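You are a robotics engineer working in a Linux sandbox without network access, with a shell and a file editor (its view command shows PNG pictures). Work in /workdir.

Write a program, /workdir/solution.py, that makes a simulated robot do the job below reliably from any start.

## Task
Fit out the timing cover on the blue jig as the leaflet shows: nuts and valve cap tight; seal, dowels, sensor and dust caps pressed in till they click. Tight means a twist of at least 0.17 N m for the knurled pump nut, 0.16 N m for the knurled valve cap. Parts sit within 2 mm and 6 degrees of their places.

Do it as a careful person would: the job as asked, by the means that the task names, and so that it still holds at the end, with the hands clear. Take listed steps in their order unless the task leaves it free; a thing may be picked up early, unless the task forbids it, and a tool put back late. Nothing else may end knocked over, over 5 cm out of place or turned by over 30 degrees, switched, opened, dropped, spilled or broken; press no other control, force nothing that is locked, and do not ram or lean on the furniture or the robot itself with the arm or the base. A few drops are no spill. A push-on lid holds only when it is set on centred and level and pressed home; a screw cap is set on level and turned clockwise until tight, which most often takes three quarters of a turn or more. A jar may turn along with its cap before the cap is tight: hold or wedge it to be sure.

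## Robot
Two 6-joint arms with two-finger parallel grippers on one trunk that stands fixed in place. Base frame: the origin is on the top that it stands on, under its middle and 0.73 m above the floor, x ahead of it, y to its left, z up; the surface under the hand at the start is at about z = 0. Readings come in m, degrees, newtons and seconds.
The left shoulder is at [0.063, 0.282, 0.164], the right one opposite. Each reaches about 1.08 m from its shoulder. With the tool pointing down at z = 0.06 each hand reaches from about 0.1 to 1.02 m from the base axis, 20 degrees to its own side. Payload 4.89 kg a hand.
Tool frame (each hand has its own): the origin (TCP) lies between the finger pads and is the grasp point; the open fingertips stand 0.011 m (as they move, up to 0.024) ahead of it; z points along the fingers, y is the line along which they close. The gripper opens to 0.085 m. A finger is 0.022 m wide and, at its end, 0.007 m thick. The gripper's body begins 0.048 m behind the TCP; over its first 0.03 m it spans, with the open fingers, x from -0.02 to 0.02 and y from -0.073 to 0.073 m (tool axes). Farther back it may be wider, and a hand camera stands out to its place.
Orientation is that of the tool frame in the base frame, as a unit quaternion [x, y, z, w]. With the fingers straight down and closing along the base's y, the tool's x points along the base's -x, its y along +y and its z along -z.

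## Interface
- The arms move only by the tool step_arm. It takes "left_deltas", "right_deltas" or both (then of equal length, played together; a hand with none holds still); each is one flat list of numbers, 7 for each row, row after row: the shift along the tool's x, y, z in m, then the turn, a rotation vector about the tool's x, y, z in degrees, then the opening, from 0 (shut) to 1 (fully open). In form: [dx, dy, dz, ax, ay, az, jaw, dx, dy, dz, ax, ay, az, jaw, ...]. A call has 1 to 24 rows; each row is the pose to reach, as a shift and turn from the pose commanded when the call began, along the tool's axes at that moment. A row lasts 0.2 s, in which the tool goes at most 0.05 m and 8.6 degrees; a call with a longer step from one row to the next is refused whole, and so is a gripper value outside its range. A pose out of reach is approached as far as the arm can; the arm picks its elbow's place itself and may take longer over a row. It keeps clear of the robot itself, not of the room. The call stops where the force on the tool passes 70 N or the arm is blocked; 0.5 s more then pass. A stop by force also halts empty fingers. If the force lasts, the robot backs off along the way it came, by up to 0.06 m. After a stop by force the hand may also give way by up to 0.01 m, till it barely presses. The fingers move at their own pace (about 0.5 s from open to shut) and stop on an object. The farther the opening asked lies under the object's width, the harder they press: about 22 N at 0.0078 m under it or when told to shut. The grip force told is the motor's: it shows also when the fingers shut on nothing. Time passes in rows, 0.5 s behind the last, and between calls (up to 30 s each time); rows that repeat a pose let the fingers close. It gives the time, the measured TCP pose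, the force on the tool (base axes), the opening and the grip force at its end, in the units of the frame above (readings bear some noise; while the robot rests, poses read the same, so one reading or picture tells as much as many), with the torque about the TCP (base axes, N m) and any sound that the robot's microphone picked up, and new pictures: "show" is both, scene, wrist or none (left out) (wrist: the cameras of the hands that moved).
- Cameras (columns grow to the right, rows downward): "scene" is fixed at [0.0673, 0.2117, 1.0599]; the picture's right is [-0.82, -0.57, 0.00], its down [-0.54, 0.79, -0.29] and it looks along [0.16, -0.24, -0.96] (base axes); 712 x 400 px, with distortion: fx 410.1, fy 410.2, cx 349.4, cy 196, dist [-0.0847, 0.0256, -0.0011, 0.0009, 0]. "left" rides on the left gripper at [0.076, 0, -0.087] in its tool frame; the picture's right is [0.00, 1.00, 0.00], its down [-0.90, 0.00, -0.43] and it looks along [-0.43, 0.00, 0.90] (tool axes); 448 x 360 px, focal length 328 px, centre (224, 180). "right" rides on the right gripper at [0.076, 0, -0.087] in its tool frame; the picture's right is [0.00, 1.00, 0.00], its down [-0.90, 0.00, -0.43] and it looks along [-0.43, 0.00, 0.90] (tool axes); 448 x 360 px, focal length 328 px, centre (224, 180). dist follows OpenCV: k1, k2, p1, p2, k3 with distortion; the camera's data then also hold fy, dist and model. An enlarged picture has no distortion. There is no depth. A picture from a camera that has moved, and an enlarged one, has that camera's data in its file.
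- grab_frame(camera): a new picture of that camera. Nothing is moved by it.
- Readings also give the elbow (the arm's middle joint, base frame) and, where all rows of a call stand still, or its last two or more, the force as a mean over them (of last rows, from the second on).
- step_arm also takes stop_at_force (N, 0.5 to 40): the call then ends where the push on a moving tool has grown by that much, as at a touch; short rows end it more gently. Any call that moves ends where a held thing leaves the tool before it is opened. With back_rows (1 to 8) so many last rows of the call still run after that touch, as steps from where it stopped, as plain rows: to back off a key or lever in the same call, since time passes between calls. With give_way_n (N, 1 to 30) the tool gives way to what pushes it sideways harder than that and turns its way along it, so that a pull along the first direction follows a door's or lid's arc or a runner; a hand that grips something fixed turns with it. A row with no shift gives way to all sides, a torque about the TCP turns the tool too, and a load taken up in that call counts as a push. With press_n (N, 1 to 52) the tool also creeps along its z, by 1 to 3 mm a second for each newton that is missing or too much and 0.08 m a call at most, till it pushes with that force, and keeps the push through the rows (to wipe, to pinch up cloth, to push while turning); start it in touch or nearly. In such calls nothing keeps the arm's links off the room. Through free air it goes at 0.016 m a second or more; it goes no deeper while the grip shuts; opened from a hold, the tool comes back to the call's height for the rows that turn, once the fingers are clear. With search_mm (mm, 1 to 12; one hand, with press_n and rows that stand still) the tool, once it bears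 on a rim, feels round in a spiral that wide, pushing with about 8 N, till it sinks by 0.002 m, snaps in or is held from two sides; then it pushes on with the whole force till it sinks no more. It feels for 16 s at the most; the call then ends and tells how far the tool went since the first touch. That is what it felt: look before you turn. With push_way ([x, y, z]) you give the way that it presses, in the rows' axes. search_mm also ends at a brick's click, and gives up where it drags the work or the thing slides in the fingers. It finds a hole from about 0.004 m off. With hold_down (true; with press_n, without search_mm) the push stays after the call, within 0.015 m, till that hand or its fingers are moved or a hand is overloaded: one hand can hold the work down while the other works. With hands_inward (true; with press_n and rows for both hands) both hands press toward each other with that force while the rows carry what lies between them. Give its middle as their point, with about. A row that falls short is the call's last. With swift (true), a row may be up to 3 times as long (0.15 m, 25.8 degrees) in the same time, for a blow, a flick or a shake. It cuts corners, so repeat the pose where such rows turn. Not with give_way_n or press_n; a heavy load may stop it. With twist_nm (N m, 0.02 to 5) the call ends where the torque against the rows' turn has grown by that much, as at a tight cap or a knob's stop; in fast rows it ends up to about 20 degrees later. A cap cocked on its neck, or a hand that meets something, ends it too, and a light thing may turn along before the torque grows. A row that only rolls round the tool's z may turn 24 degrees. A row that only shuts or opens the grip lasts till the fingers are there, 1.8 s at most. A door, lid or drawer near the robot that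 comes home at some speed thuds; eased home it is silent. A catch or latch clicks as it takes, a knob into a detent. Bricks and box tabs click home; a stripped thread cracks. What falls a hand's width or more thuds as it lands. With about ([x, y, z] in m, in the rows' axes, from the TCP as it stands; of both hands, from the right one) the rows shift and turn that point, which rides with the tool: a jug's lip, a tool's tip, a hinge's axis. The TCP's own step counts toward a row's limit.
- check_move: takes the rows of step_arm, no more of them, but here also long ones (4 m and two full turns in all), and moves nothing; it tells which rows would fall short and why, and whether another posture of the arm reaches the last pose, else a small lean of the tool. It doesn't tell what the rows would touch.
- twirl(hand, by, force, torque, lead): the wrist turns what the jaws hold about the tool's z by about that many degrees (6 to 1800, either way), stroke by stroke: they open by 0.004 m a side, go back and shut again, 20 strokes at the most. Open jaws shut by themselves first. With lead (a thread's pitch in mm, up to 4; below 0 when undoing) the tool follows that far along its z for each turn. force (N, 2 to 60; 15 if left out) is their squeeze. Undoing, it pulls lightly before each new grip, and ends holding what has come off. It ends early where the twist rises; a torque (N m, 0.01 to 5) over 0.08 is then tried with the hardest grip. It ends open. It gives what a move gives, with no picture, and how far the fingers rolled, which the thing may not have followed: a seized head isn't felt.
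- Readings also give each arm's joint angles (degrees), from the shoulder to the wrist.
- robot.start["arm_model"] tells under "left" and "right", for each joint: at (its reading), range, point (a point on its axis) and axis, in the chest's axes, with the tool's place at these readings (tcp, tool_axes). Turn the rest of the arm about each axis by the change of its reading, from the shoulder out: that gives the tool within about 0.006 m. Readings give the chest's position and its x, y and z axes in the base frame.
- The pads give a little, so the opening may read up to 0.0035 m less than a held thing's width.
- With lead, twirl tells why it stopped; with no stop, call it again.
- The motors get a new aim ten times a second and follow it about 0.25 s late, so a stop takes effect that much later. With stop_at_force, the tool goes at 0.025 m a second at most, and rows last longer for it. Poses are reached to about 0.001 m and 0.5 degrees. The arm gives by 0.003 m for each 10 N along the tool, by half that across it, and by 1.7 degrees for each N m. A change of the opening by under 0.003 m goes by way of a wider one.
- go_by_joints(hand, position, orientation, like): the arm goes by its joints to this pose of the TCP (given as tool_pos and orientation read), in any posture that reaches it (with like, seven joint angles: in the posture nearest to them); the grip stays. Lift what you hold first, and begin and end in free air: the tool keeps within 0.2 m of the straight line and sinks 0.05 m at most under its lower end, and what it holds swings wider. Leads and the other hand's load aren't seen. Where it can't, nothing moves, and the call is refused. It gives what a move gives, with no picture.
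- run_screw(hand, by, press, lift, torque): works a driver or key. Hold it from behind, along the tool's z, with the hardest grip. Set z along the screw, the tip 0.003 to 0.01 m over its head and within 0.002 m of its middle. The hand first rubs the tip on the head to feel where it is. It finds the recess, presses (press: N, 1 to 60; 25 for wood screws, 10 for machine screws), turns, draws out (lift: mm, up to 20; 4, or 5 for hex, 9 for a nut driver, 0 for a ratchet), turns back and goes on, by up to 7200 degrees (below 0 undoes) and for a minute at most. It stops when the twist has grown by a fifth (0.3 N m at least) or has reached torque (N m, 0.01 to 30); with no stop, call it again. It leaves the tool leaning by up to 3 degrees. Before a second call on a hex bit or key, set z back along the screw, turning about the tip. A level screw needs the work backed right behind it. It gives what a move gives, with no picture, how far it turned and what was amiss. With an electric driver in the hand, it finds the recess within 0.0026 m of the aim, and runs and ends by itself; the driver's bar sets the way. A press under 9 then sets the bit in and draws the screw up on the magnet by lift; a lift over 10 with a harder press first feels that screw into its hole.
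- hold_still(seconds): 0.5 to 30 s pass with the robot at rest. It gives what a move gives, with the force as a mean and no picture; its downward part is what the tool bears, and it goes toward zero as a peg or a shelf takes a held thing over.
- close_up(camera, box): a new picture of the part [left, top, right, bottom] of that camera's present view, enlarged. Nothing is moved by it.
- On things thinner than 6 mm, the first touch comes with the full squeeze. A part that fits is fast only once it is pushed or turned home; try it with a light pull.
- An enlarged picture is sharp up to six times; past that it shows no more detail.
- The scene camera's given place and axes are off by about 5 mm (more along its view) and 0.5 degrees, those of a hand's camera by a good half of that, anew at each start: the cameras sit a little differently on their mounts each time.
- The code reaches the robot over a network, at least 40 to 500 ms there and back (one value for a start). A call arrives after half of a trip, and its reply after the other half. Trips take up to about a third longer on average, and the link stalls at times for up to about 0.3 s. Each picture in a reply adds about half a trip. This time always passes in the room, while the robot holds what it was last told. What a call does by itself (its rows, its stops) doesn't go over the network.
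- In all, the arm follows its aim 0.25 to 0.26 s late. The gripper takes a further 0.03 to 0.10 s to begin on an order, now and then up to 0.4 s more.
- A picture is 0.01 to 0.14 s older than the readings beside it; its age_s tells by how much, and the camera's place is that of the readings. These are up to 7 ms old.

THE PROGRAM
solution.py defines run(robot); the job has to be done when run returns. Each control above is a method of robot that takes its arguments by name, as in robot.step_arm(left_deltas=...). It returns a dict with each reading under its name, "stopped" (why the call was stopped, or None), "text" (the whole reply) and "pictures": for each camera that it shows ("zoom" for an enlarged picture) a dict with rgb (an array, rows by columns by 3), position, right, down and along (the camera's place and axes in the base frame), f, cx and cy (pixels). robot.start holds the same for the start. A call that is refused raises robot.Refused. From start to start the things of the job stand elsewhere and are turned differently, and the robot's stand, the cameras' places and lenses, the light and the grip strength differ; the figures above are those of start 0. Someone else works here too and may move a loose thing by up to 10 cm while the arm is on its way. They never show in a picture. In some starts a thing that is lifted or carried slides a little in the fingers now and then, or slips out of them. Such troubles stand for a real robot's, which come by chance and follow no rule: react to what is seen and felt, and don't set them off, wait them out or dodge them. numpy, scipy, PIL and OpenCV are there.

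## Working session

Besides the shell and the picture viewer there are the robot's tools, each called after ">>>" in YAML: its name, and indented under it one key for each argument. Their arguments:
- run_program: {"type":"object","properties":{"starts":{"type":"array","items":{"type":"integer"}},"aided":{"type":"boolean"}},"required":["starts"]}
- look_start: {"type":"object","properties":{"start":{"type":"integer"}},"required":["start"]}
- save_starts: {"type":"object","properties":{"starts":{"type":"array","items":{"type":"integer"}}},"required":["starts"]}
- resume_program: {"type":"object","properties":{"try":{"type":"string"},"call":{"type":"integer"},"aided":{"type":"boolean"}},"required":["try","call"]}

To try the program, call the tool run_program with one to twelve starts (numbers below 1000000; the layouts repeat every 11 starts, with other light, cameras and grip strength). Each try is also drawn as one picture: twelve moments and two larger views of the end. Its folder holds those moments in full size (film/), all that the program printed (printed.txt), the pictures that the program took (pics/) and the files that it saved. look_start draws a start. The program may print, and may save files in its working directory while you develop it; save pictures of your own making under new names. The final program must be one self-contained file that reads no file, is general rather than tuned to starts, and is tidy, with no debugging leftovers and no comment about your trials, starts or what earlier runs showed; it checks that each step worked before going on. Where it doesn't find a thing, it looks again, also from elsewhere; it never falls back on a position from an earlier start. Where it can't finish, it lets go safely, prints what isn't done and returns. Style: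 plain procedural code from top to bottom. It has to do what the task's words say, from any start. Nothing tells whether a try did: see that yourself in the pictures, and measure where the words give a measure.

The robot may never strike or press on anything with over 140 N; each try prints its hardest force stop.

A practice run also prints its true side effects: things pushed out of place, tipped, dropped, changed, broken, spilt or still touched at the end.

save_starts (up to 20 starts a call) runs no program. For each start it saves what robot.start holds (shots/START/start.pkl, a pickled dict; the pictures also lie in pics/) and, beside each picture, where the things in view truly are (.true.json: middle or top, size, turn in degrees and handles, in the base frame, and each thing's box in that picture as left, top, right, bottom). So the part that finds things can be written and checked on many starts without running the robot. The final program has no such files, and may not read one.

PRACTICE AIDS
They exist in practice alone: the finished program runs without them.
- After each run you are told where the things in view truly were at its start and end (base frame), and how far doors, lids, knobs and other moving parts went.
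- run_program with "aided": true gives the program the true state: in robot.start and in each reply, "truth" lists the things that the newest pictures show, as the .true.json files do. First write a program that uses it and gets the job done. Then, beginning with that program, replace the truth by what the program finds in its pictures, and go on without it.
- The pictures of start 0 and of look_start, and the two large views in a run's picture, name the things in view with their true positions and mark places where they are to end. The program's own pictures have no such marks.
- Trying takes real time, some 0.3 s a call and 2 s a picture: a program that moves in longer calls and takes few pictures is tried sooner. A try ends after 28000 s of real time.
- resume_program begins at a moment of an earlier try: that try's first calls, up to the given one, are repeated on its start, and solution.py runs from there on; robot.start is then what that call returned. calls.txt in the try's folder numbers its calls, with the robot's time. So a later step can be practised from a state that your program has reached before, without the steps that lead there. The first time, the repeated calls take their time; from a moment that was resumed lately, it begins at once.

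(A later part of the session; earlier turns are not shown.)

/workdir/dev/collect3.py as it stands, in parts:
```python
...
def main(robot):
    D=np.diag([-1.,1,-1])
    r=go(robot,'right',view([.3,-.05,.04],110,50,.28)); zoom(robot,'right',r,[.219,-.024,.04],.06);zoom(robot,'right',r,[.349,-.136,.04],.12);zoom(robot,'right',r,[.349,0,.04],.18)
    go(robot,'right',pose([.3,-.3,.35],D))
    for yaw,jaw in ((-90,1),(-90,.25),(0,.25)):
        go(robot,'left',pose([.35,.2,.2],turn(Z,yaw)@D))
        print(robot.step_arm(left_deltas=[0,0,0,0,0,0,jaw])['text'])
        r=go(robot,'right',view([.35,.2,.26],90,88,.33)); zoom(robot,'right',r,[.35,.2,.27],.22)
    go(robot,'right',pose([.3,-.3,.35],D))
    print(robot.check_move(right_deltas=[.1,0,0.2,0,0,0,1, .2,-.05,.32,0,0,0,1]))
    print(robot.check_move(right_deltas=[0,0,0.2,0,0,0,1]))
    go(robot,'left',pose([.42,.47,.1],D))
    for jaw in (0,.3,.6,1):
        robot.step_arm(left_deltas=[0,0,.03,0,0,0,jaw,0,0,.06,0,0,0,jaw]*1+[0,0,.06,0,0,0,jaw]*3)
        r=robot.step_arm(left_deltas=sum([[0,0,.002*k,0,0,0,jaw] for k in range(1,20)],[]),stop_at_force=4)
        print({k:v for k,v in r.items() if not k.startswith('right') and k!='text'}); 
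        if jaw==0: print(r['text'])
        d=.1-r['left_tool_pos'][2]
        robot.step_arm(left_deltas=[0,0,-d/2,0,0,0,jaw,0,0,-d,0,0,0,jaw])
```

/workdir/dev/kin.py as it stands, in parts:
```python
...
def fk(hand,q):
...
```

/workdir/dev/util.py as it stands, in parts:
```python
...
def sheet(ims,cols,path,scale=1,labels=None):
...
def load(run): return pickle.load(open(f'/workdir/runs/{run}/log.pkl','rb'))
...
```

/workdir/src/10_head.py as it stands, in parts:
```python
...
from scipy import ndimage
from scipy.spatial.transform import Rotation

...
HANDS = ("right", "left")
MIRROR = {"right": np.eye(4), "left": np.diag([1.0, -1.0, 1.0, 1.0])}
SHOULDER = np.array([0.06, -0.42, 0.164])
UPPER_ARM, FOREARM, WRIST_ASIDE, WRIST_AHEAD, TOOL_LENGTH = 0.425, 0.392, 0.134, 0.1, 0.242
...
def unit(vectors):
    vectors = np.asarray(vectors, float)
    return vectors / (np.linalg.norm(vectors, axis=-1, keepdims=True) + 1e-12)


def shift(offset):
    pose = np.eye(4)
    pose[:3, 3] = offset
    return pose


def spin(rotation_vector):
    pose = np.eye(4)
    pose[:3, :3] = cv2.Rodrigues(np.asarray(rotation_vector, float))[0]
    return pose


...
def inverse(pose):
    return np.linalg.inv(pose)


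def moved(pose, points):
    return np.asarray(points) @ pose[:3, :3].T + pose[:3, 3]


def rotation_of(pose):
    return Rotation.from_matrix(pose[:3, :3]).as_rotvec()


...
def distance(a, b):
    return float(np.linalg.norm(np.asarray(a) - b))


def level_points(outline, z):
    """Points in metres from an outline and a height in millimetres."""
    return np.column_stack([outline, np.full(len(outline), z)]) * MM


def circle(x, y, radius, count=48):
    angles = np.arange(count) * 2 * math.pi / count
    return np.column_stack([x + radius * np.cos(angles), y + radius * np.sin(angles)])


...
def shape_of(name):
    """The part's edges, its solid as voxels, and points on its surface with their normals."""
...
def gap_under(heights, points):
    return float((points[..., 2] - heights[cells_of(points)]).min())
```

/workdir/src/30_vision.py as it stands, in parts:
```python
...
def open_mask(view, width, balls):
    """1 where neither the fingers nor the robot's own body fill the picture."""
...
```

```bash
cd /workdir && cat > dev/layouts.py <<'EOF'
import json,glob,pickle
NAMES={'pump liner':'pump liner','pump rotor':'pump rotor','pump flange':'pump flange','chain guide':'chain guide','valve piston':'valve piston','valve spring':'valve spring','crank seal':'crank seal','crank sensor':'crank sensor','knurled valve cap':'valve cap','blued dowel':'dowel','dust cap':'dust cap','knurled pump nut':'pump nut'}
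def layout(k):
    th={}
    for s in range(k%11,20,11):
        for f in glob.glob(f'/workdir/shots/{s}/pics/*.true.json'):
            for t in json.load(open(f))['things']:
                if not any(o['name']==t['name'] and sum(abs(a-b) for a,b in zip(o['centre'],t['centre']))<0.012 for o in th.values()):
                    th[len(th)]=t
    return [t for t in th.values() if t['name'] in NAMES or t['name'] in('parts board','leaflet')]
if __name__=='__main__':
    for k in range(11):
        L=layout(k)
        print(k,len(L),' | '.join(f"{NAMES.get(t['name'],t['name']).split()[-1] if t['name']!='dust cap' else 'dust'} {t['centre'][0]*1000:.0f},{t['centre'][1]*1000:.0f}"+(f" T{t['tilt']}" if t.get('tilt',0)>2 else '') for t in sorted(L,key=lambda t:t['name'])))
EOF
python dev/layouts.py
```

```text
0 18 dowel 386,111 | dowel 100,64 | guide 434,159 | seal 401,274 | sensor 206,338 | dust 82,113 | dust 143,126 | nut 495,-401 | nut 452,-256 | cap 313,-398 | leaflet 637,-110 | board 338,200 | board 338,-420 | flange 144,-171 T8 | liner 235,-294 | rotor 179,-532 | piston 233,-519 | spring 272,-550
1 16 dowel 66,675 | dowel 81,619 | guide 195,613 | seal 441,877 | sensor 346,967 | dust 564,816 | dust 109,830 | nut 408,52 | nut 146,243 T180 | cap 516,136 | board 338,180 | flange 357,246 | liner 466,287 T19 | rotor 335,118 | piston 176,164 | spring 229,87
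2 16 dowel 448,340 | dowel 513,250 | guide 281,335 | seal 431,86 | dust 106,78 | dust 124,-35 | nut 312,-433 | nut 368,-418 | cap 172,-472 | leaflet 637,-110 | board 338,200 | flange 442,-560 | liner 483,-340 T32 | rotor 222,-238 | piston 220,9 | spring 142,-152
3 14 dowel 137,119 | dowel 350,366 | guide 240,67 T3 | seal 534,178 | dust 105,-184 | dust 298,304 | nut 412,-320 T90 | nut 399,-531 | cap 555,-455 T86 | flange 280,-345 | liner 382,-465 | rotor 466,-257 | piston 149,-473 | spring 154,-513
4 17 dowel 296,322 | dowel 319,372 | guide 334,153 | seal 430,322 | sensor 77,44 | dust 474,103 T68 | nut 164,-491 | nut 166,-369 | cap 338,-566 T180 | leaflet 637,-110 | board 338,200 | board 338,-420 | flange 238,-292 | liner 347,-412 | rotor 496,-538 | piston 528,-436 | spring 232,-144
5 15 dowel 556,140 | dowel 154,78 | guide 186,9 | seal 388,330 | sensor 161,-71 | dust 298,313 | dust 43,87 | nut 266,-548 | nut 497,-505 | cap 487,-174 | flange 184,-515 T17 | liner 470,-290 | rotor 331,-530 T27 | piston 371,-413 | spring 298,-466
6 16 dowel 529,272 | dowel 519,236 | guide 272,441 | seal 250,161 | dust 521,337 | dust 55,102 | nut 313,-419 | nut 386,-442 | cap 229,-144 | leaflet 637,-10 | board 338,300 | flange 435,-244 | liner 198,-251 T26 | rotor 315,-310 | piston 331,-220 | spring 155,-171
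7 16 dowel 360,345 | dowel 486,334 | guide 476,121 T3 | seal 281,384 | sensor 167,251 | dust 160,48 | dust 127,-81 | nut 226,-479 | nut 410,-398 | cap 177,-264 T24 | leaflet 637,-60 | flange 314,-332 | liner 494,-131 | rotor 462,-220 | piston 360,-52 | spring 496,-403
8 18 dowel 506,271 | dowel 280,209 | guide 157,308 T12 | seal 412,259 | sensor 196,472 | dust 249,426 | dust 151,102 | nut 311,-434 | nut 213,-168 | cap 161,-264 | leaflet 637,-10 | board 338,300 | board 338,-320 | flange 288,-269 | liner 409,-440 | rotor 448,-188 | piston 496,-115 | spring 515,-356
9 16 dowel 331,502 | dowel 107,85 | guide 464,274 T4 | seal 443,450 | sensor 158,261 | dust 93,143 | dust 134,-41 | nut 209,-7 | nut 438,-358 | leaflet 637,90 | board 350,394 | flange 413,-183 | liner 457,-47 | rotor 236,-264 | piston 227,52 | spring 288,-197
10 16 dowel 517,258 | dowel 482,333 | guide 154,101 | seal 284,309 T13 | sensor 59,157 | dust 353,103 | dust 542,143 | nut 248,-455 | nut 154,-279 | cap 172,-177 T31 | leaflet 637,-110 | flange 327,-360 | liner 516,-480 | rotor 501,-381 | piston 492,-157 | spring 262,-531
```

```bash
cd /workdir && python -c "
import pickle
for s in (0,1,9):
    d=pickle.load(open(f'shots/{s}/start.pkl','rb'))
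    if s==0:
        print(d.keys()); print(d['arm_model']['right']); print(d['text'][:1500])
    print(s,d['left_joint angles'],d['right_joint angles'],d['left_tool_pos'],d['right_tool_pos'],d['chest position'])
import numpy as np
print([ (np.round(pickle.load(open(f'shots/{s}/start.pkl','rb'))['right_tool_pos'],2).tolist(),np.round(pickle.load(open(f'shots/{s}/start.pkl','rb'))['left_tool_pos'],2).tolist()) for s in range(13)])
"; cat runs/006_start17/printed.txt | cut -c1-700 | tail -32
```

```text
dict_keys(['stopped', 'text', 't', 'left_tool_pos', 'left_orientation', 'left_contact_force', 'left_torque', 'left_gripper_width', 'left_grasp_force', 'left_joint angles', 'left_elbow', 'right_tool_pos', 'right_orientation', 'right_contact_force', 'right_torque', 'right_gripper_width', 'right_grasp_force', 'right_joint angles', 'right_elbow', 'chest position', 'chest axes', 'pictures', 'arm_model'])
{'at': [12.61, 3.68, 0.0, 95.66, 99.33, 90.0, 12.61], 'range': [[-170.0, 170.0], [-95.0, 112.0], [0.0, 0.0], [2.0, 164.0], [-66.0, 273.0], [-170.0, 170.0], [-175.0, 175.0]], 'point': [[0.06, -0.42, 0.0], [0.0299, -0.2853, 0.0], [0.0299, -0.2853, 0.0], [0.0851, -0.4072, 0.4242], [0.4626, -0.3228, 0.3606], [0.4348, -0.1989, 0.3606], [0.5324, -0.177, 0.2606]], 'axis': [[0.0, 0.0, 1.0], [-0.2183, 0.9759, 0.0], [0.0, 0.0, 0.0], [-0.2183, 0.9759, 0.0], [0.2183, -0.9759, 0.0], [-0.9759, -0.2183, 0.0001], [-0.0001, 0.0, -1.0]], 'slides': [False, False, False, False, False, False, False], 'tcp': [0.5324, -0.177, 0.1185], 'tool_axes': [[-1.0, 0.0, 0.0001], [0.0, 1.0, 0.0], [-0.0001, 0.0, -1.0]]}
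t: 0.0
left_tool_pos: [0.4776, 0.2946, 0.3665]
left_orientation: [0.0, 1.0, 0.0, 0.0]
left_contact_force: [0.4, 0.4, -0.1]
left_torque: [0.01, -0.03, -0.03]
left_gripper_width: 0.0852
left_grasp_force: 0.1
left_joint angles: [-1.2, -10.3, 0.0, 96.5, 86.1, 90.0, -1.2]
left_elbow: [-0.0163, 0.4075, 0.5833]
right_tool_pos: [0.5324, -0.1771, 0.2824]
right_orientation: [0.0, 1.0, 0.0, 0.0]
right_contact_force: [0.3, 0.2, 0.6]
right_torque: [0.02, -0.02, -0.01]
right_gripper_width: 0.0853
right_grasp_force: 0.0
right_joint angles: [12.6, 3.7, 0.0, 95.7, 99.3, 90.0, 12.6]
right_elbow: [0.0831, -0.4073, 0.587]
chest position: [-0.0001, -0.0, 0.1638]
chest axes: [[1.0, 0.0, 0.0], [0.0, 1.0, 0.0], [0.0, 0.0, 1.0]]
0 [-1.2, -10.3, 0.0, 96.5, 86.1, 90.0, -1.2] [12.6, 3.7, 0.0, 95.7, 99.3, 90.0, 12.6] [0.4776, 0.2946, 0.3665] [0.5324, -0.1771, 0.2824] [-0.0001, -0.0, 0.1638]
1 [-96.2, -17.5, 0.0, 104.2, 86.6, 90.0, -96.2] [41.9, 8.7, 0.0, 80.8, 89.5, 90.0, 41.9] [0.1538, 0.7959, 0.3501] [0.3851, 0.0513, 0.3454] [-0.0002, -0.0001, 0.1643]
9 [-30.0, -19.8, 0.0, 103.1, 83.3, 90.0, -30.0] [39.0, 5.3, 0.0, 82.4, 87.7, 90.0, 39.0] [0.4261, 0.4765, 0.3674] [0.3879, 0.0184, 0.3611] [0.0, 0.0001, 0.164]
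[([0.53, -0.18, 0.28], [0.48, 0.29, 0.37]), ([0.39, 0.05, 0.35], [0.15, 0.8, 0.35]), ([0.52, -0.2, 0.36], [0.58, 0.4, 0.32]), ([0.38, -0.67, 0.38], [0.68, 0.29, 0.28]), ([0.53, -0.18, 0.32], [0.56, 0.37, 0.31]), ([0.39, -0.66, 0.35], [0.66, 0.42, 0.31]), ([0.39, -0.01, 0.37], [0.4, 0.47, 0.34]), ([0.56, -0.04, 0.31], [0.49, 0.39, 0.34]), ([0.54, -0.15, 0.35], [0.52, 0.48, 0.35]), ([0.39, 0.02, 0.36], [0.43, 0.48, 0.37]), ([0.54, -0.15, 0.37], [0.57, 0.34, 0.29]), ([0.53, -0.19, 0.29], [0.58, 0.29, 0.29]), ([0.38, 0.06, 0.29], [0.15, 0.79, 0.36])]
right_elbow: [-0.0554, -0.4337, 0.5753]
left joints allow a turn about the tool's z of: [190.0, -160.0]
chest position: [0.0, -0.0, 0.1641]
chest axes: [[1.0, 0.0, 0.0], [0.0, 1.0, 0.0], [0.0, 0.0, 1.0]]
{'stopped': None, 'text': "right hand would fall short: row 1, 2 (row 1: the arm would meet the robot's body; short by 0.006 m and 0.0 degrees; no clear posture reaches the last pose from here)", 'right hand would fall short': "row 1, 2 (row 1: the arm would meet the robot's body; short by 0.006 m and 0.0 degrees; no clear posture reaches the last pose from here)", 'truth': [{'name': 'pump liner', 'centre': [0.198, -0.251, 0.02], 'size': [0.053, 0.053, 0.018], 'yaw': -142.0, 'tilt': 26, 'foot_top_z': [-0.004, 0.043]}, {'name': 'pump rotor', 'centre': [0.315, -0.31, 0.037], 'size': [0.04, 0.039, 0.044], 'yaw': 126.0, 'tilt': 0, 'foot_top_z': [0.015, 0.059]}, {'name': 'pump flange', 'centre': 
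{'stopped': None, 'text': 'every row is in reach', 'every row is in reach': '', 'truth': [{'name': 'pump liner', 'centre': [0.198, -0.251, 0.02], 'size': [0.053, 0.053, 0.018], 'yaw': -142.0, 'tilt': 26, 'foot_top_z': [-0.004, 0.043]}, {'name': 'pump rotor', 'centre': [0.315, -0.31, 0.037], 'size': [0.04, 0.039, 0.044], 'yaw': 126.0, 'tilt': 0, 'foot_top_z': [0.015, 0.059]}, {'name': 'pump flange', 'centre': [0.435, -0.244, 0.024], 'size': [0.076, 0.095, 0.018], 'yaw': -4.0, 'tilt': 0, 'foot_top_z': [0.015, 0.033]}, {'name': 'chain guide', 'centre': [0.272, 0.441, 0.007], 'size': [0.025, 0.093, 0.014], 'yaw': -38.0, 'tilt': 0, 'foot_top_z': [0.0, 0.014]}, {'name': 'valve piston', 'centre': [
{'stopped': "stopped in row 10 (left hand): the force on the tool changed by as much as was asked; the commanded pose now lies on the row's line, as far along as the tool got", 't': 41.0, 'left_tool_pos': [0.4208, 0.4695, 0.024], 'left_orientation': [0.002, 1.0, -0.001, -0.001], 'left_contact_force': [0.5, 0.2, 1.4], 'left_torque': [-0.01, -0.05, 0.02], 'left_gripper_width': 0.0, 'left_grasp_force': 26.7, 'left_joint angles': [-29.4, 2.2, 0.0, 143.2, 145.3, 90.0, -29.6], 'left_elbow': [0.0799, 0.4228, 0.5891], "left joints allow a turn about the tool's z of": [140.0, -200.0], 'chest position': [0.0, -0.0, 0.1641], 'chest axes': [[1.0, 0.0, 0.0], [0.0, 1.0, 0.0], [0.0, 0.0, 1.0]], 'stopped in
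t: 41.0
left_tool_pos: [0.4208, 0.4695, 0.024]
left_orientation: [0.002, 1.0, -0.001, -0.001]
left_contact_force: [0.5, 0.2, 1.4]
left_torque: [-0.01, -0.05, 0.02]
left_gripper_width: 0.0
left_grasp_force: 26.7
left_joint angles: [-29.4, 2.2, 0.0, 143.2, 145.3, 90.0, -29.6]
left_elbow: [0.0799, 0.4228, 0.5891]
right_tool_pos: [0.2998, -0.2996, 0.3497]
right_orientation: [-0.003, 1.0, -0.001, 0.0]
right_contact_force: [0.3, -1.1, -0.3]
right_torque: [0.0, -0.01, 0.01]
right_gripper_width: 0.0853
right_grasp_force: 0.0
right_joint angles: [-3.2, -36.0, 0.0, 113.6, 77.6, 90.1, -3.5]
right_elbow: [-0.1867, -0.4007, 0.5091]
left joints allow a turn about the tool's z of: [140.0, -200.0]
chest position: [0.0, -0.0, 0.1641]
chest axes: [[1.0, 0.0, 0.0], [0.0, 1.0, 0.0], [0.0, 0.0, 1.0]]
stopped in row 10 (left hand): the force on the tool changed by as much as was asked; the commanded pose now lies on the row's line, as far along as the tool got
{'stopped': "stopped in row 10 (left hand): the force on the tool changed by as much as was asked; the commanded pose now lies on the row's line, as far along as the tool got", 't': 46.4, 'left_tool_pos': [0.42, 0.47, 0.0239], 'left_orientation': [0.002, 1.0, 0.0, -0.001], 'left_contact_force': [0.2, 0.1, -0.2], 'left_torque': [0.02, -0.02, 0.03], 'left_gripper_width': 0.0261, 'left_grasp_force': 0.1, 'left_joint angles': [-29.6, 2.1, 0.0, 143.3, 145.3, 90.0, -29.8], 'left_elbow': [0.0765, 0.4242, 0.5899], "left joints allow a turn about the tool's z of": [140.0, -200.0], 'chest position': [0.0, -0.0, 0.1641], 'chest axes': [[1.0, 0.0, 0.0], [0.0, 1.0, 0.0], [0.0, 0.0, 1.0]], 'stopped in row
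{'stopped': "stopped in row 12 (left hand): the force on the tool changed by as much as was asked; the commanded pose now lies on the row's line, as far along as the tool got", 't': 52.2, 'left_tool_pos': [0.42, 0.4699, 0.0209], 'left_orientation': [0.002, 1.0, 0.0, 0.0], 'left_contact_force': [0.3, -0.4, 0.4], 'left_torque': [0.01, 0.02, 0.0], 'left_gripper_width': 0.0507, 'left_grasp_force': 0.1, 'left_joint angles': [-29.5, 2.7, 0.0, 143.5, 146.1, 90.0, -29.7], 'left_elbow': [0.0824, 0.4243, 0.5916], "left joints allow a turn about the tool's z of": [140.0, -200.0], 'chest position': [0.0, -0.0, 0.1641], 'chest axes': [[1.0, 0.0, 0.0], [0.0, 1.0, 0.0], [0.0, 0.0, 1.0]], 'stopped in row 12
{'stopped': "stopped in row 17 (left hand): the force on the tool changed by as much as was asked; the commanded pose now lies on the row's line, as far along as the tool got", 't': 59.0, 'left_tool_pos': [0.4201, 0.4699, 0.0111], 'left_orientation': [0.002, 1.0, 0.0, 0.0], 'left_contact_force': [0.5, 0.5, 0.6], 'left_torque': [-0.03, -0.01, -0.04], 'left_gripper_width': 0.0847, 'left_grasp_force': 0.4, 'left_joint angles': [-29.5, 4.6, 0.0, 144.1, 148.6, 90.0, -29.7], 'left_elbow': [0.0929, 0.4311, 0.5856], "left joints allow a turn about the tool's z of": [140.0, -200.0], 'chest position': [0.0, -0.0, 0.1641], 'chest axes': [[1.0, 0.0, 0.0], [0.0, 1.0, 0.0], [0.0, 0.0, 1.0]], 'stopped in r
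end 1797947733.982435 63.93207049369812
```

```bash
cd /workdir/dev && python -c "
from util import *
ims=[pickle.load(open(f'../shots/{s}/start.pkl','rb'))['pictures']['scene']['rgb'] for s in (0,2,4,5,10,11,13,14,15,16,1,12)]
sheet(ims,3,'../pics/a.png',0.8,labels=(0,2,4,5,10,11,13,14,15,16,1,12))"
```

```text
(no output)
```

View /workdir/pics/a.png

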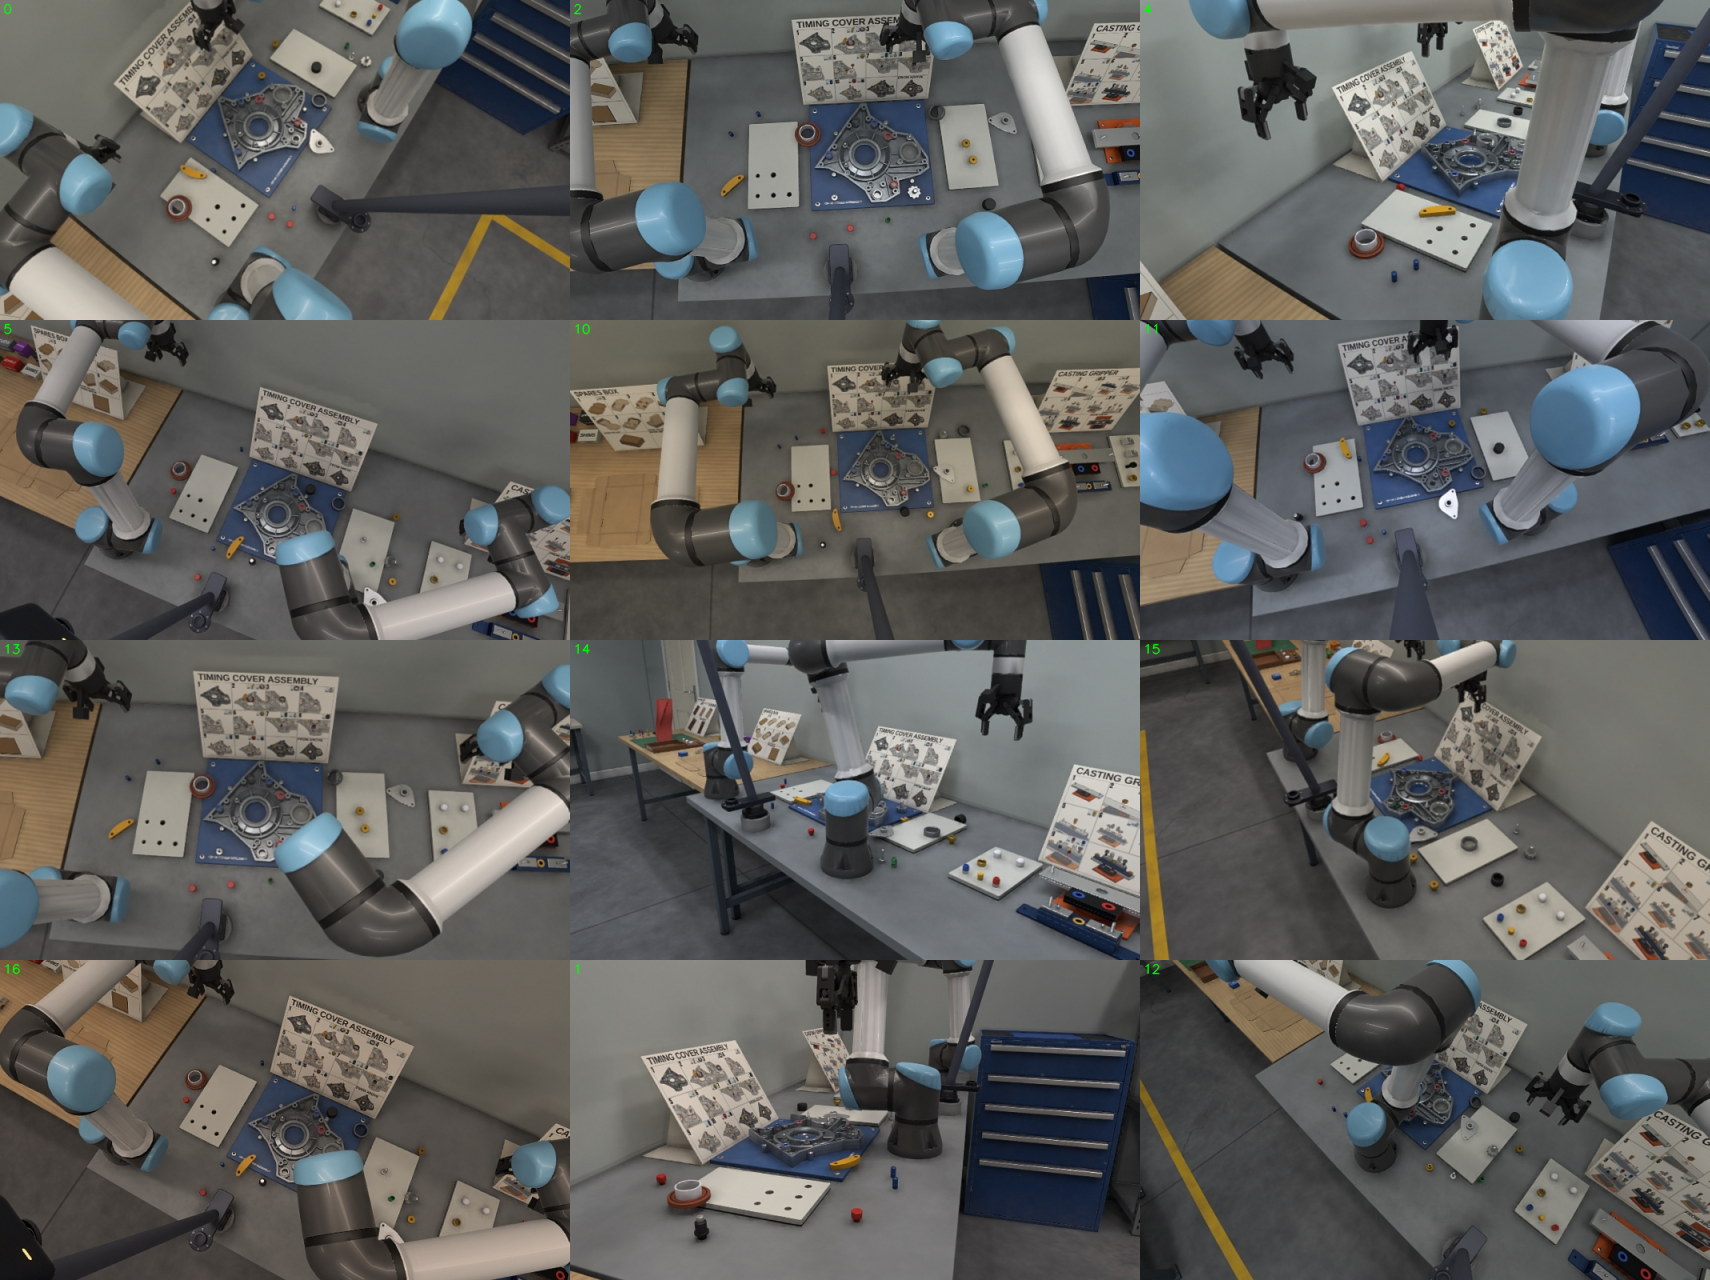

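```bash
cd /workdir && cat > src/20_motion.py <<'EOF'
# ---------------------------------------------------------------------------------------------------- the arms

@functools.cache
def link_balls():
    """Balls that enclose an arm: how far each lies along every link, its radius, and the link that it is on."""
    balls = []
    for link, (length, before, beyond, radius) in enumerate(LINKS):
        for along in np.linspace(-before, length + beyond, math.ceil((before + length + beyond) / 0.045) + 1):
            balls.append(np.r_[LINKS[:link, 0], along, np.zeros(len(LINKS) - link - 1), radius, link])
    return np.array(balls)


def arm_at(hand, joints):
    """The tool's pose at some joint angles, and the arm as balls (x, y, z, radius, link)."""
    ahead = np.array([math.cos(joints[0]), math.sin(joints[0]), 0])
    aside = np.array([-ahead[1], ahead[0], 0])
    upper, fore, wrist, under = (math.sin(angle) * ahead + math.cos(angle) * Z
                                 for angle in np.cumsum([joints[1], joints[2], math.pi / 2 - joints[3], math.pi / 2]))
    z = math.sin(joints[4]) * under + math.cos(joints[4]) * aside
    across = math.cos(joints[4]) * under - math.sin(joints[4]) * aside
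    x = -math.cos(joints[5]) * wrist - math.sin(joints[5]) * across
    y = math.sin(joints[5]) * wrist - math.cos(joints[5]) * across
    runs = np.array([Z, aside, upper, -aside, fore, aside, wrist, z])
    tool = np.eye(4)
    tool[:3] = np.column_stack([x, y, z, ARM_BASE + LINKS[:, 0] @ runs])
    centres = moved(MIRROR[hand], ARM_BASE + link_balls()[:, :-2] @ runs)
    return MIRROR[hand] @ tool @ MIRROR[hand], np.hstack([centres, link_balls()[:, -2:]])


def joints_for(hand, tool):
    """The joint angles that put the tool at a pose, elbow up; None where it is out of reach."""
    height, inward, upper, outward, fore, aside, wrist, length = LINKS[:, 0]
    x, _, z, place = (MIRROR[hand] @ tool @ MIRROR[hand])[:3].T
    centre = place - length * z - ARM_BASE - height * Z
    sine = (inward - outward + aside) / max(math.hypot(*centre[:2]), MM)
    if sine > 0.93:
        return None
    heading = math.atan2(centre[1], centre[0]) - math.asin(sine)
    ahead = np.array([math.cos(heading), math.sin(heading), 0])
    dip = math.atan2(-z @ ahead, -z[2])
    run = math.cos(dip) * ahead - math.sin(dip) * Z
    out, up = (centre - wrist * run) @ ahead, centre[2] - wrist * run[2]
    cosine = (out ** 2 + up ** 2 - upper ** 2 - fore ** 2) / (2 * upper * fore)
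    if abs(cosine) > 1:
        return None
    elbow = math.acos(cosine)
    shoulder = math.atan2(out, up) - math.atan2(fore * math.sin(elbow), upper + fore * cosine)
    return np.array([heading, shoulder, elbow, (shoulder + elbow - dip + 1.3) % (2 * math.pi) - 1.3,
                     math.acos(np.clip(z[1] * ahead[0] - z[0] * ahead[1], -1, 1)),
                     math.atan2(np.linalg.det([run, z, x]), -run @ x)])


def tips_ahead(width):
    """How far the fingertips stand ahead of the tool's origin at an opening."""
    return math.sqrt(0.057 ** 2 - (width / 2 - 0.006) ** 2) - 0.033


def finger_boxes(width):
    """The fingers as boxes in the tool's frame, from the tips back."""
    pad, tips = width / 2, tips_ahead(width)
    return [((-half, half), (side * pad, side * (pad + thickness)), (tips - far, tips - near))
            for half, thickness, near, far in FINGER for side in (1, -1)]


@functools.cache
def hand_points(width):
    """Points all over the gripper and its camera, in the tool's frame; they lie closest on the fingers' ends."""
    clouds = []
    for k, box in enumerate(finger_boxes(width) + HAND_BOXES):
        spacing = (2.5 if k < 2 else 4 if k < 4 else 14) * MM
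        grid = np.stack(np.meshgrid(*[np.linspace(a, b, math.ceil(abs(b - a) / spacing) + 1) for a, b in box]), -1)
        clouds.append(grid[~ndimage.binary_erosion(np.ones(grid.shape[:3]))])
    return np.vstack(clouds)


def other_hand(hand):
    return HANDS[1 - HANDS.index(hand)]


def body_beside(job, hand):
    """The robot without one arm, as balls."""
    tool, balls = arm_at(other_hand(hand), job["joints"][other_hand(hand)])
    gripper = [np.r_[moved(tool, -back * Z), radius] for back, radius in ((0.1, 0.11), (0.02, 0.08))]
    return np.vstack([POST, balls[:, :4], gripper])


def fits_body(job, hand, tool, points):
    """Whether the arm reaches a pose without it, or points that ride with the tool, meeting the robot itself."""
    joints = joints_for(hand, tool)
    if joints is None or (joints < JOINT_RANGE[:, 0]).any() or (joints > JOINT_RANGE[:, 1]).any():
        return False
    arm, body = arm_at(hand, joints)[1], body_beside(job, hand)
    riding = np.column_stack([moved(tool, points[::5]), np.zeros(len(points[::5]))])
    pairs = [(arm, body), (riding, body), (riding, arm[arm[:, 4] <= 4]), (arm[arm[:, 4] >= 5], arm[arm[:, 4] <= 2])]
    return all((cdist(a[:, :3], b[:, :3]) - a[:, 3:4] - b[:, 3]).min() > BODY_MARGIN for a, b in pairs)


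def is_clear(job, hand, tool, points, heights):
    """Whether the arm can stand at a pose with nothing of it, or of the points, in the height map or the robot."""
    if gap_under(heights, moved(tool, points)) < 0 or not fits_body(job, hand, tool, points):
        return False
    arm = arm_at(hand, joints_for(hand, tool))[1]
    arm = arm[arm[:, 4] >= 3]
    skin = unit(np.vstack([-Z, level_points(circle(0, 0, 1, 6), 0), level_points(circle(0, 0, 1, 6), -1)]))
    return gap_under(job["airspace"], arm[:, None, :3] + arm[:, None, 3:4] * skin) > 0


# ------------------------------------------------------------------------------------------------------- moving

def call(job, control, **arguments):
    """Uses one of the robot's controls and takes note of the readings that it gives."""
    return noted(job, getattr(job["robot"], control)(**arguments))


def noted(job, reply):
    for hand in HANDS:
        if f"{hand}_tool_pos" in reply:
            attitude = spin(Rotation.from_quat(reply[f"{hand}_orientation"]).as_rotvec())
            job["tool"][hand] = shift(reply[f"{hand}_tool_pos"]) @ attitude
            job["joints"][hand] = np.radians(np.delete(reply[f"{hand}_joint angles"], 2))
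            job["width"][hand] = reply[f"{hand}_gripper_width"]
    return reply


def straight(start, end, step=0.02):
    """Poses along the straight way between two poses, without the first."""
    twist = rotation_of(inverse(start) @ end)
    count = math.ceil(max(distance(start[:3, 3], end[:3, 3]), 0.35 * np.linalg.norm(twist), 1e-6) / step)
    return [shift((end - start)[:3, 3] * k / count) @ start @ spin(twist * k / count) for k in range(1, count + 1)]


def effort(a, b):
    """Roughly the seconds that it takes to go from some joint angles to others."""
    return float(np.linalg.norm((a - b) * (1.6, 1.6, 1.2, 0.8, 1.0, 0.8)))


def by_joints(hand, stops):
    """Poses along the way through some sets of joint angles, without the first."""
    return [arm_at(hand, joints)[0] for a, b in zip(stops, stops[1:])
            for joints in np.linspace(a, b, math.ceil(effort(a, b) / 0.05) + 1)[1:]]


def rows_for(job, hand, poses):
    rows, back = [], inverse(job["tool"][hand])
    for pose in poses:
        rows.append(np.r_[(back @ pose)[:3, 3], np.degrees(rotation_of(back @ pose)), job["jaw"][hand] / FULL_WIDTH])
    return np.array(rows)


def can_follow(job, hand, poses):
    """Whether the robot agrees that it can go through some poses."""
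    rows = rows_for(job, hand, poses[::-math.ceil(len(poses) / MAX_ROWS)][::-1])
    return "fall short" not in call(job, "check_move", **{f"{hand}_deltas": rows.ravel().tolist()})["text"]


def play(job, hand, poses, **options):
    """Goes through poses in one call, a row for each."""
    return call(job, "step_arm", **{f"{hand}_deltas": rows_for(job, hand, poses).ravel().tolist()}, **options)


def follow(job, hand, path, pace):
    """Goes along a path at a pace in metres a row, easing off at its ends and corners; False if it was stopped."""
    poses = [job["tool"][hand]]
    for pose in path:
        poses += straight(poses[-1], pose, 4 * MM)
    moves = np.array([np.r_[(b - a)[:3, 3], 0.35 * rotation_of(b @ inverse(a))] for a, b in zip(poses, poses[1:])])
    lengths = np.linalg.norm(moves.reshape(-1, 2, 3), axis=2).max(1)
    way = np.r_[0, np.cumsum(lengths)]
    corners = way[np.r_[True, (unit(moves[1:]) * unit(moves[:-1])).sum(1) < 0.8, True]]
    clock = np.r_[0, np.cumsum(lengths / np.minimum(abs(way[1:, None] - corners).min(1) + 0.02, pace))]
    rows = [poses[k] for k in np.searchsorted(clock, np.arange(1, clock[-1]))] + [poses[-1]] * 2
    while rows:
        far = np.linalg.norm(rows_for(job, hand, rows[:MAX_ROWS])[:, 3:6], axis=1) > 150
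        count = int(far.argmax()) if far.any() else len(far)
        if play(job, hand, rows[:count], swift=pace > 0.04)["stopped"]:
            return False
        rows = rows[count:]
    return True


def riding_points(job, hand):
    """Points on the gripper and on what it holds, in the tool's frame."""
    held = job["held"][hand]
    points = hand_points(round(max(job["width"][hand], job["jaw"][hand]), 3))
    return np.vstack([points, moved(held["pose"], shape_of(held["name"])["surface"][:200])]) if held else points


def ways_out(job, hand, tool, points):
    """Short straight ways from a pose into free air: none at all, upward, backward, or back toward the robot."""
    offsets = [0 * Z, 0.05 * Z, -0.06 * tool[:3, 2], 0.12 * Z, -0.12 * tool[:3, 2], 0.06 * (Z - X), 0.2 * Z]
    for offset in offsets:
        path = [tool] + straight(tool, shift(offset) @ tool)
        clear = [is_clear(job, hand, pose, points, job["airspace"]) for pose in path]
        if clear[-1] and clear == sorted(clear):
            yield path


def route(job, hand, goal, onward=()):
    """A path through free air to a goal from which the arm can go onward through some poses; None if there is none."""
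    points = riding_points(job, hand)
    if not is_clear(job, hand, goal, points, job["airspace"]):
        return None
    outs, ins = (list(ways_out(job, hand, pose, points)) for pose in (job["tool"][hand], goal))
    plans = []
    for way_out, way_in in itertools.product(outs, ins):
        a, b = joints_for(hand, way_out[-1]), joints_for(hand, way_in[-1])
        high = [np.r_[joints[0], PARKED[1:5], joints[5]] for joints in (a, (a + b) / 2, b)]
        for stops in ([a, b], [a, (a + b + high[1]) / 3, b], [a, high[1], b], [a, high[0], high[2], b]):
            cost = sum(map(effort, stops, stops[1:])) + 0.1 * (len(way_out) + len(way_in))
            plans.append((cost, way_out[1:], stops, way_in[-2::-1]))
    refusals = 0
    for _, way_out, stops, way_in in sorted(plans, key=lambda plan: plan[0]):
        path = by_joints(hand, stops)
        if refusals < 4 and all(is_clear(job, hand, pose, points, job["airspace"]) for pose in path):
            path = way_out + path + way_in + [goal]
            if can_follow(job, hand, path + list(onward)):
                return path
            refusals += 1
    return None


def travel(job, hand, goal, onward=()):
    """Goes to a pose through free air, more slowly with a part in hand; False if it did not get there."""
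    path = route(job, hand, goal, onward)
    return path is not None and follow(job, hand, path, 0.038 if job["held"][hand] else 0.09)


def park(job, hand):
    """Swings an arm out to its side, where it is in nobody's way."""
    if effort(job["joints"][hand], PARKED) > 0.1:
        travel(job, hand, arm_at(hand, PARKED)[0])


def set_jaw(job, hand, width):
    job["jaw"][hand] = min(max(width, 0), FULL_WIDTH)
    return play(job, hand, [job["tool"][hand]] * 2)


EOF
python - <<'EOF'
import re
p='/workdir/src/10_head.py'
s=open(p).read()
a=s.index('SHOULDER = '); b=s.index('DOWN = ')
s=s[:a]+'''ARM_BASE = np.array([0.06, -0.42, 0])
LINKS = np.array([  # length, overhang before and beyond, radius
    (0.164, -0.02, 0, 0.066), (0.138, 0, 0.02, 0.06), (0.425, 0, 0, 0.052), (0.131, 0.01, -0.02, 0.056),
    (0.392, 0, 0, 0.04), (0.127, 0.02, 0, 0.041), (0.1, 0.02, 0, 0.041), (0.242, 0.02, -0.1, 0.041)])
JOINT_RANGE = np.radians([(-150, 150), (-55, 100), (14, 161), (-60, 268), (25, 155), (-170, 170)])
PARKED = np.radians([-80, -15, 100, 85, 90, 0])
POST = np.array([(0, 0, 0.02, 0.055), (0, 0, 0.07, 0.05), (0, 0, 0.12, 0.05)]
                + [(-0.04 - 0.015 * k, 0, 0.12 + 0.05 * k, 0.04) for k in range(12)])
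FINGER = [(0.011, 0.007, 0, 0.006), (0.011, 0.014, 0.006, 0.038), (0.02, 0.032, 0.038, 0.058)]  # half width, thickness,
HAND_BOXES = [((-0.02, 0.02), (-0.07, 0.07), (-0.095, -0.05)), ((-0.038, 0.038), (-0.038, 0.038), (-0.1, -0.065)),
              ((0.04, 0.1), (-0.025, 0.025), (-0.125, -0.075)), ((-0.055, -0.03), (-0.025, 0.025), (-0.125, -0.085))]
FULL_WIDTH, BODY_MARGIN, MAX_ROWS = 0.085, 0.01, 24
'''+s[b:]
s=s.replace('from scipy.spatial.transform','from scipy.spatial.distance import cdist\nfrom scipy.spatial.transform')
open(p,'w').write(s)
EOF
cat > dev/lib.py <<'EOF'
"""Loads src/*.py into one module S; helpers to turn logs into views."""
import glob,types,pickle,time,sys
import numpy as np,cv2
from util import sheet
from layouts import NAMES,layout
S=types.ModuleType('S')
for f in sorted(glob.glob('/workdir/src/[0-9]*.py')):
    exec(compile(open(f).read(),f,'exec'),S.__dict__)
MM=S.MM
def load(run): return pickle.load(open(f'/workdir/runs/{run}/log.pkl','rb'))
def oldviews(run):
    log=load(run); job=dict(tool={},joints={},width={},lens={h:dict(mount=S.MOUNT,scale=1.0,grey=None) for h in S.HANDS}); out=[]
    for n,k,r,_ in log:
        S.noted(job,r)
        if n in('grab_frame','close_up') and k['camera']!='scene':
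            hand=k['camera']; p=list(r['pictures'].values())[0]
            C=np.eye(4); C[:3]=np.column_stack([p['right'],p['down'],p['along'],p['position']])
            v={'hand':hand,'tool':C@S.inverse(S.MOUNT),'given f':p['f'],'f':p['f'],'centre':np.array([p['cx'],p['cy']]),'camera':C,'rgb':np.float32(p['rgb']),'thing':k.get('thing'),'zoom':n=='close_up'}
            arm=S.arm_at(hand,job['joints'][hand])[1]
            v['open']=S.open_mask(v,job['width'][hand],np.vstack([arm[arm[:,4]<=4,:4],S.body_beside(job,hand)]))
            out.append(v)
    return job,out
EOF
cd dev && python -c "
from lib import *
import kin
rng=np.random.default_rng(0)
for h in S.HANDS:
  bad=0
  for i in range(300):
    q=rng.uniform(S.JOINT_RANGE[:,0],S.JOINT_RANGE[:,1])
    T,b=S.arm_at(h,q)
    assert np.allclose(T,kin.fk(h,q),atol=1e-6),(T,kin.fk(h,q))
    q2=S.joints_for(h,T)
    if q2 is None or not np.allclose(q,q2,atol=1e-5): bad+=1
    if q2 is not None: assert np.allclose(S.arm_at(h,q2)[0],T,atol=1e-6)
  print(bad)
print(len(S.link_balls()),len(S.hand_points(.085)))
job,V=oldviews('004_start3')
print(len(V))
sheet([np.uint8(np.clip(v['rgb']*1.5*(.4+.6*v['open'][...,None])+40*(1-v['open'][...,None])*[1,0,0],0,255)) for v in V if not v['zoom']],4,'../pics/a.png',.9)
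"
```

```text
48
44
49 1244
35
```

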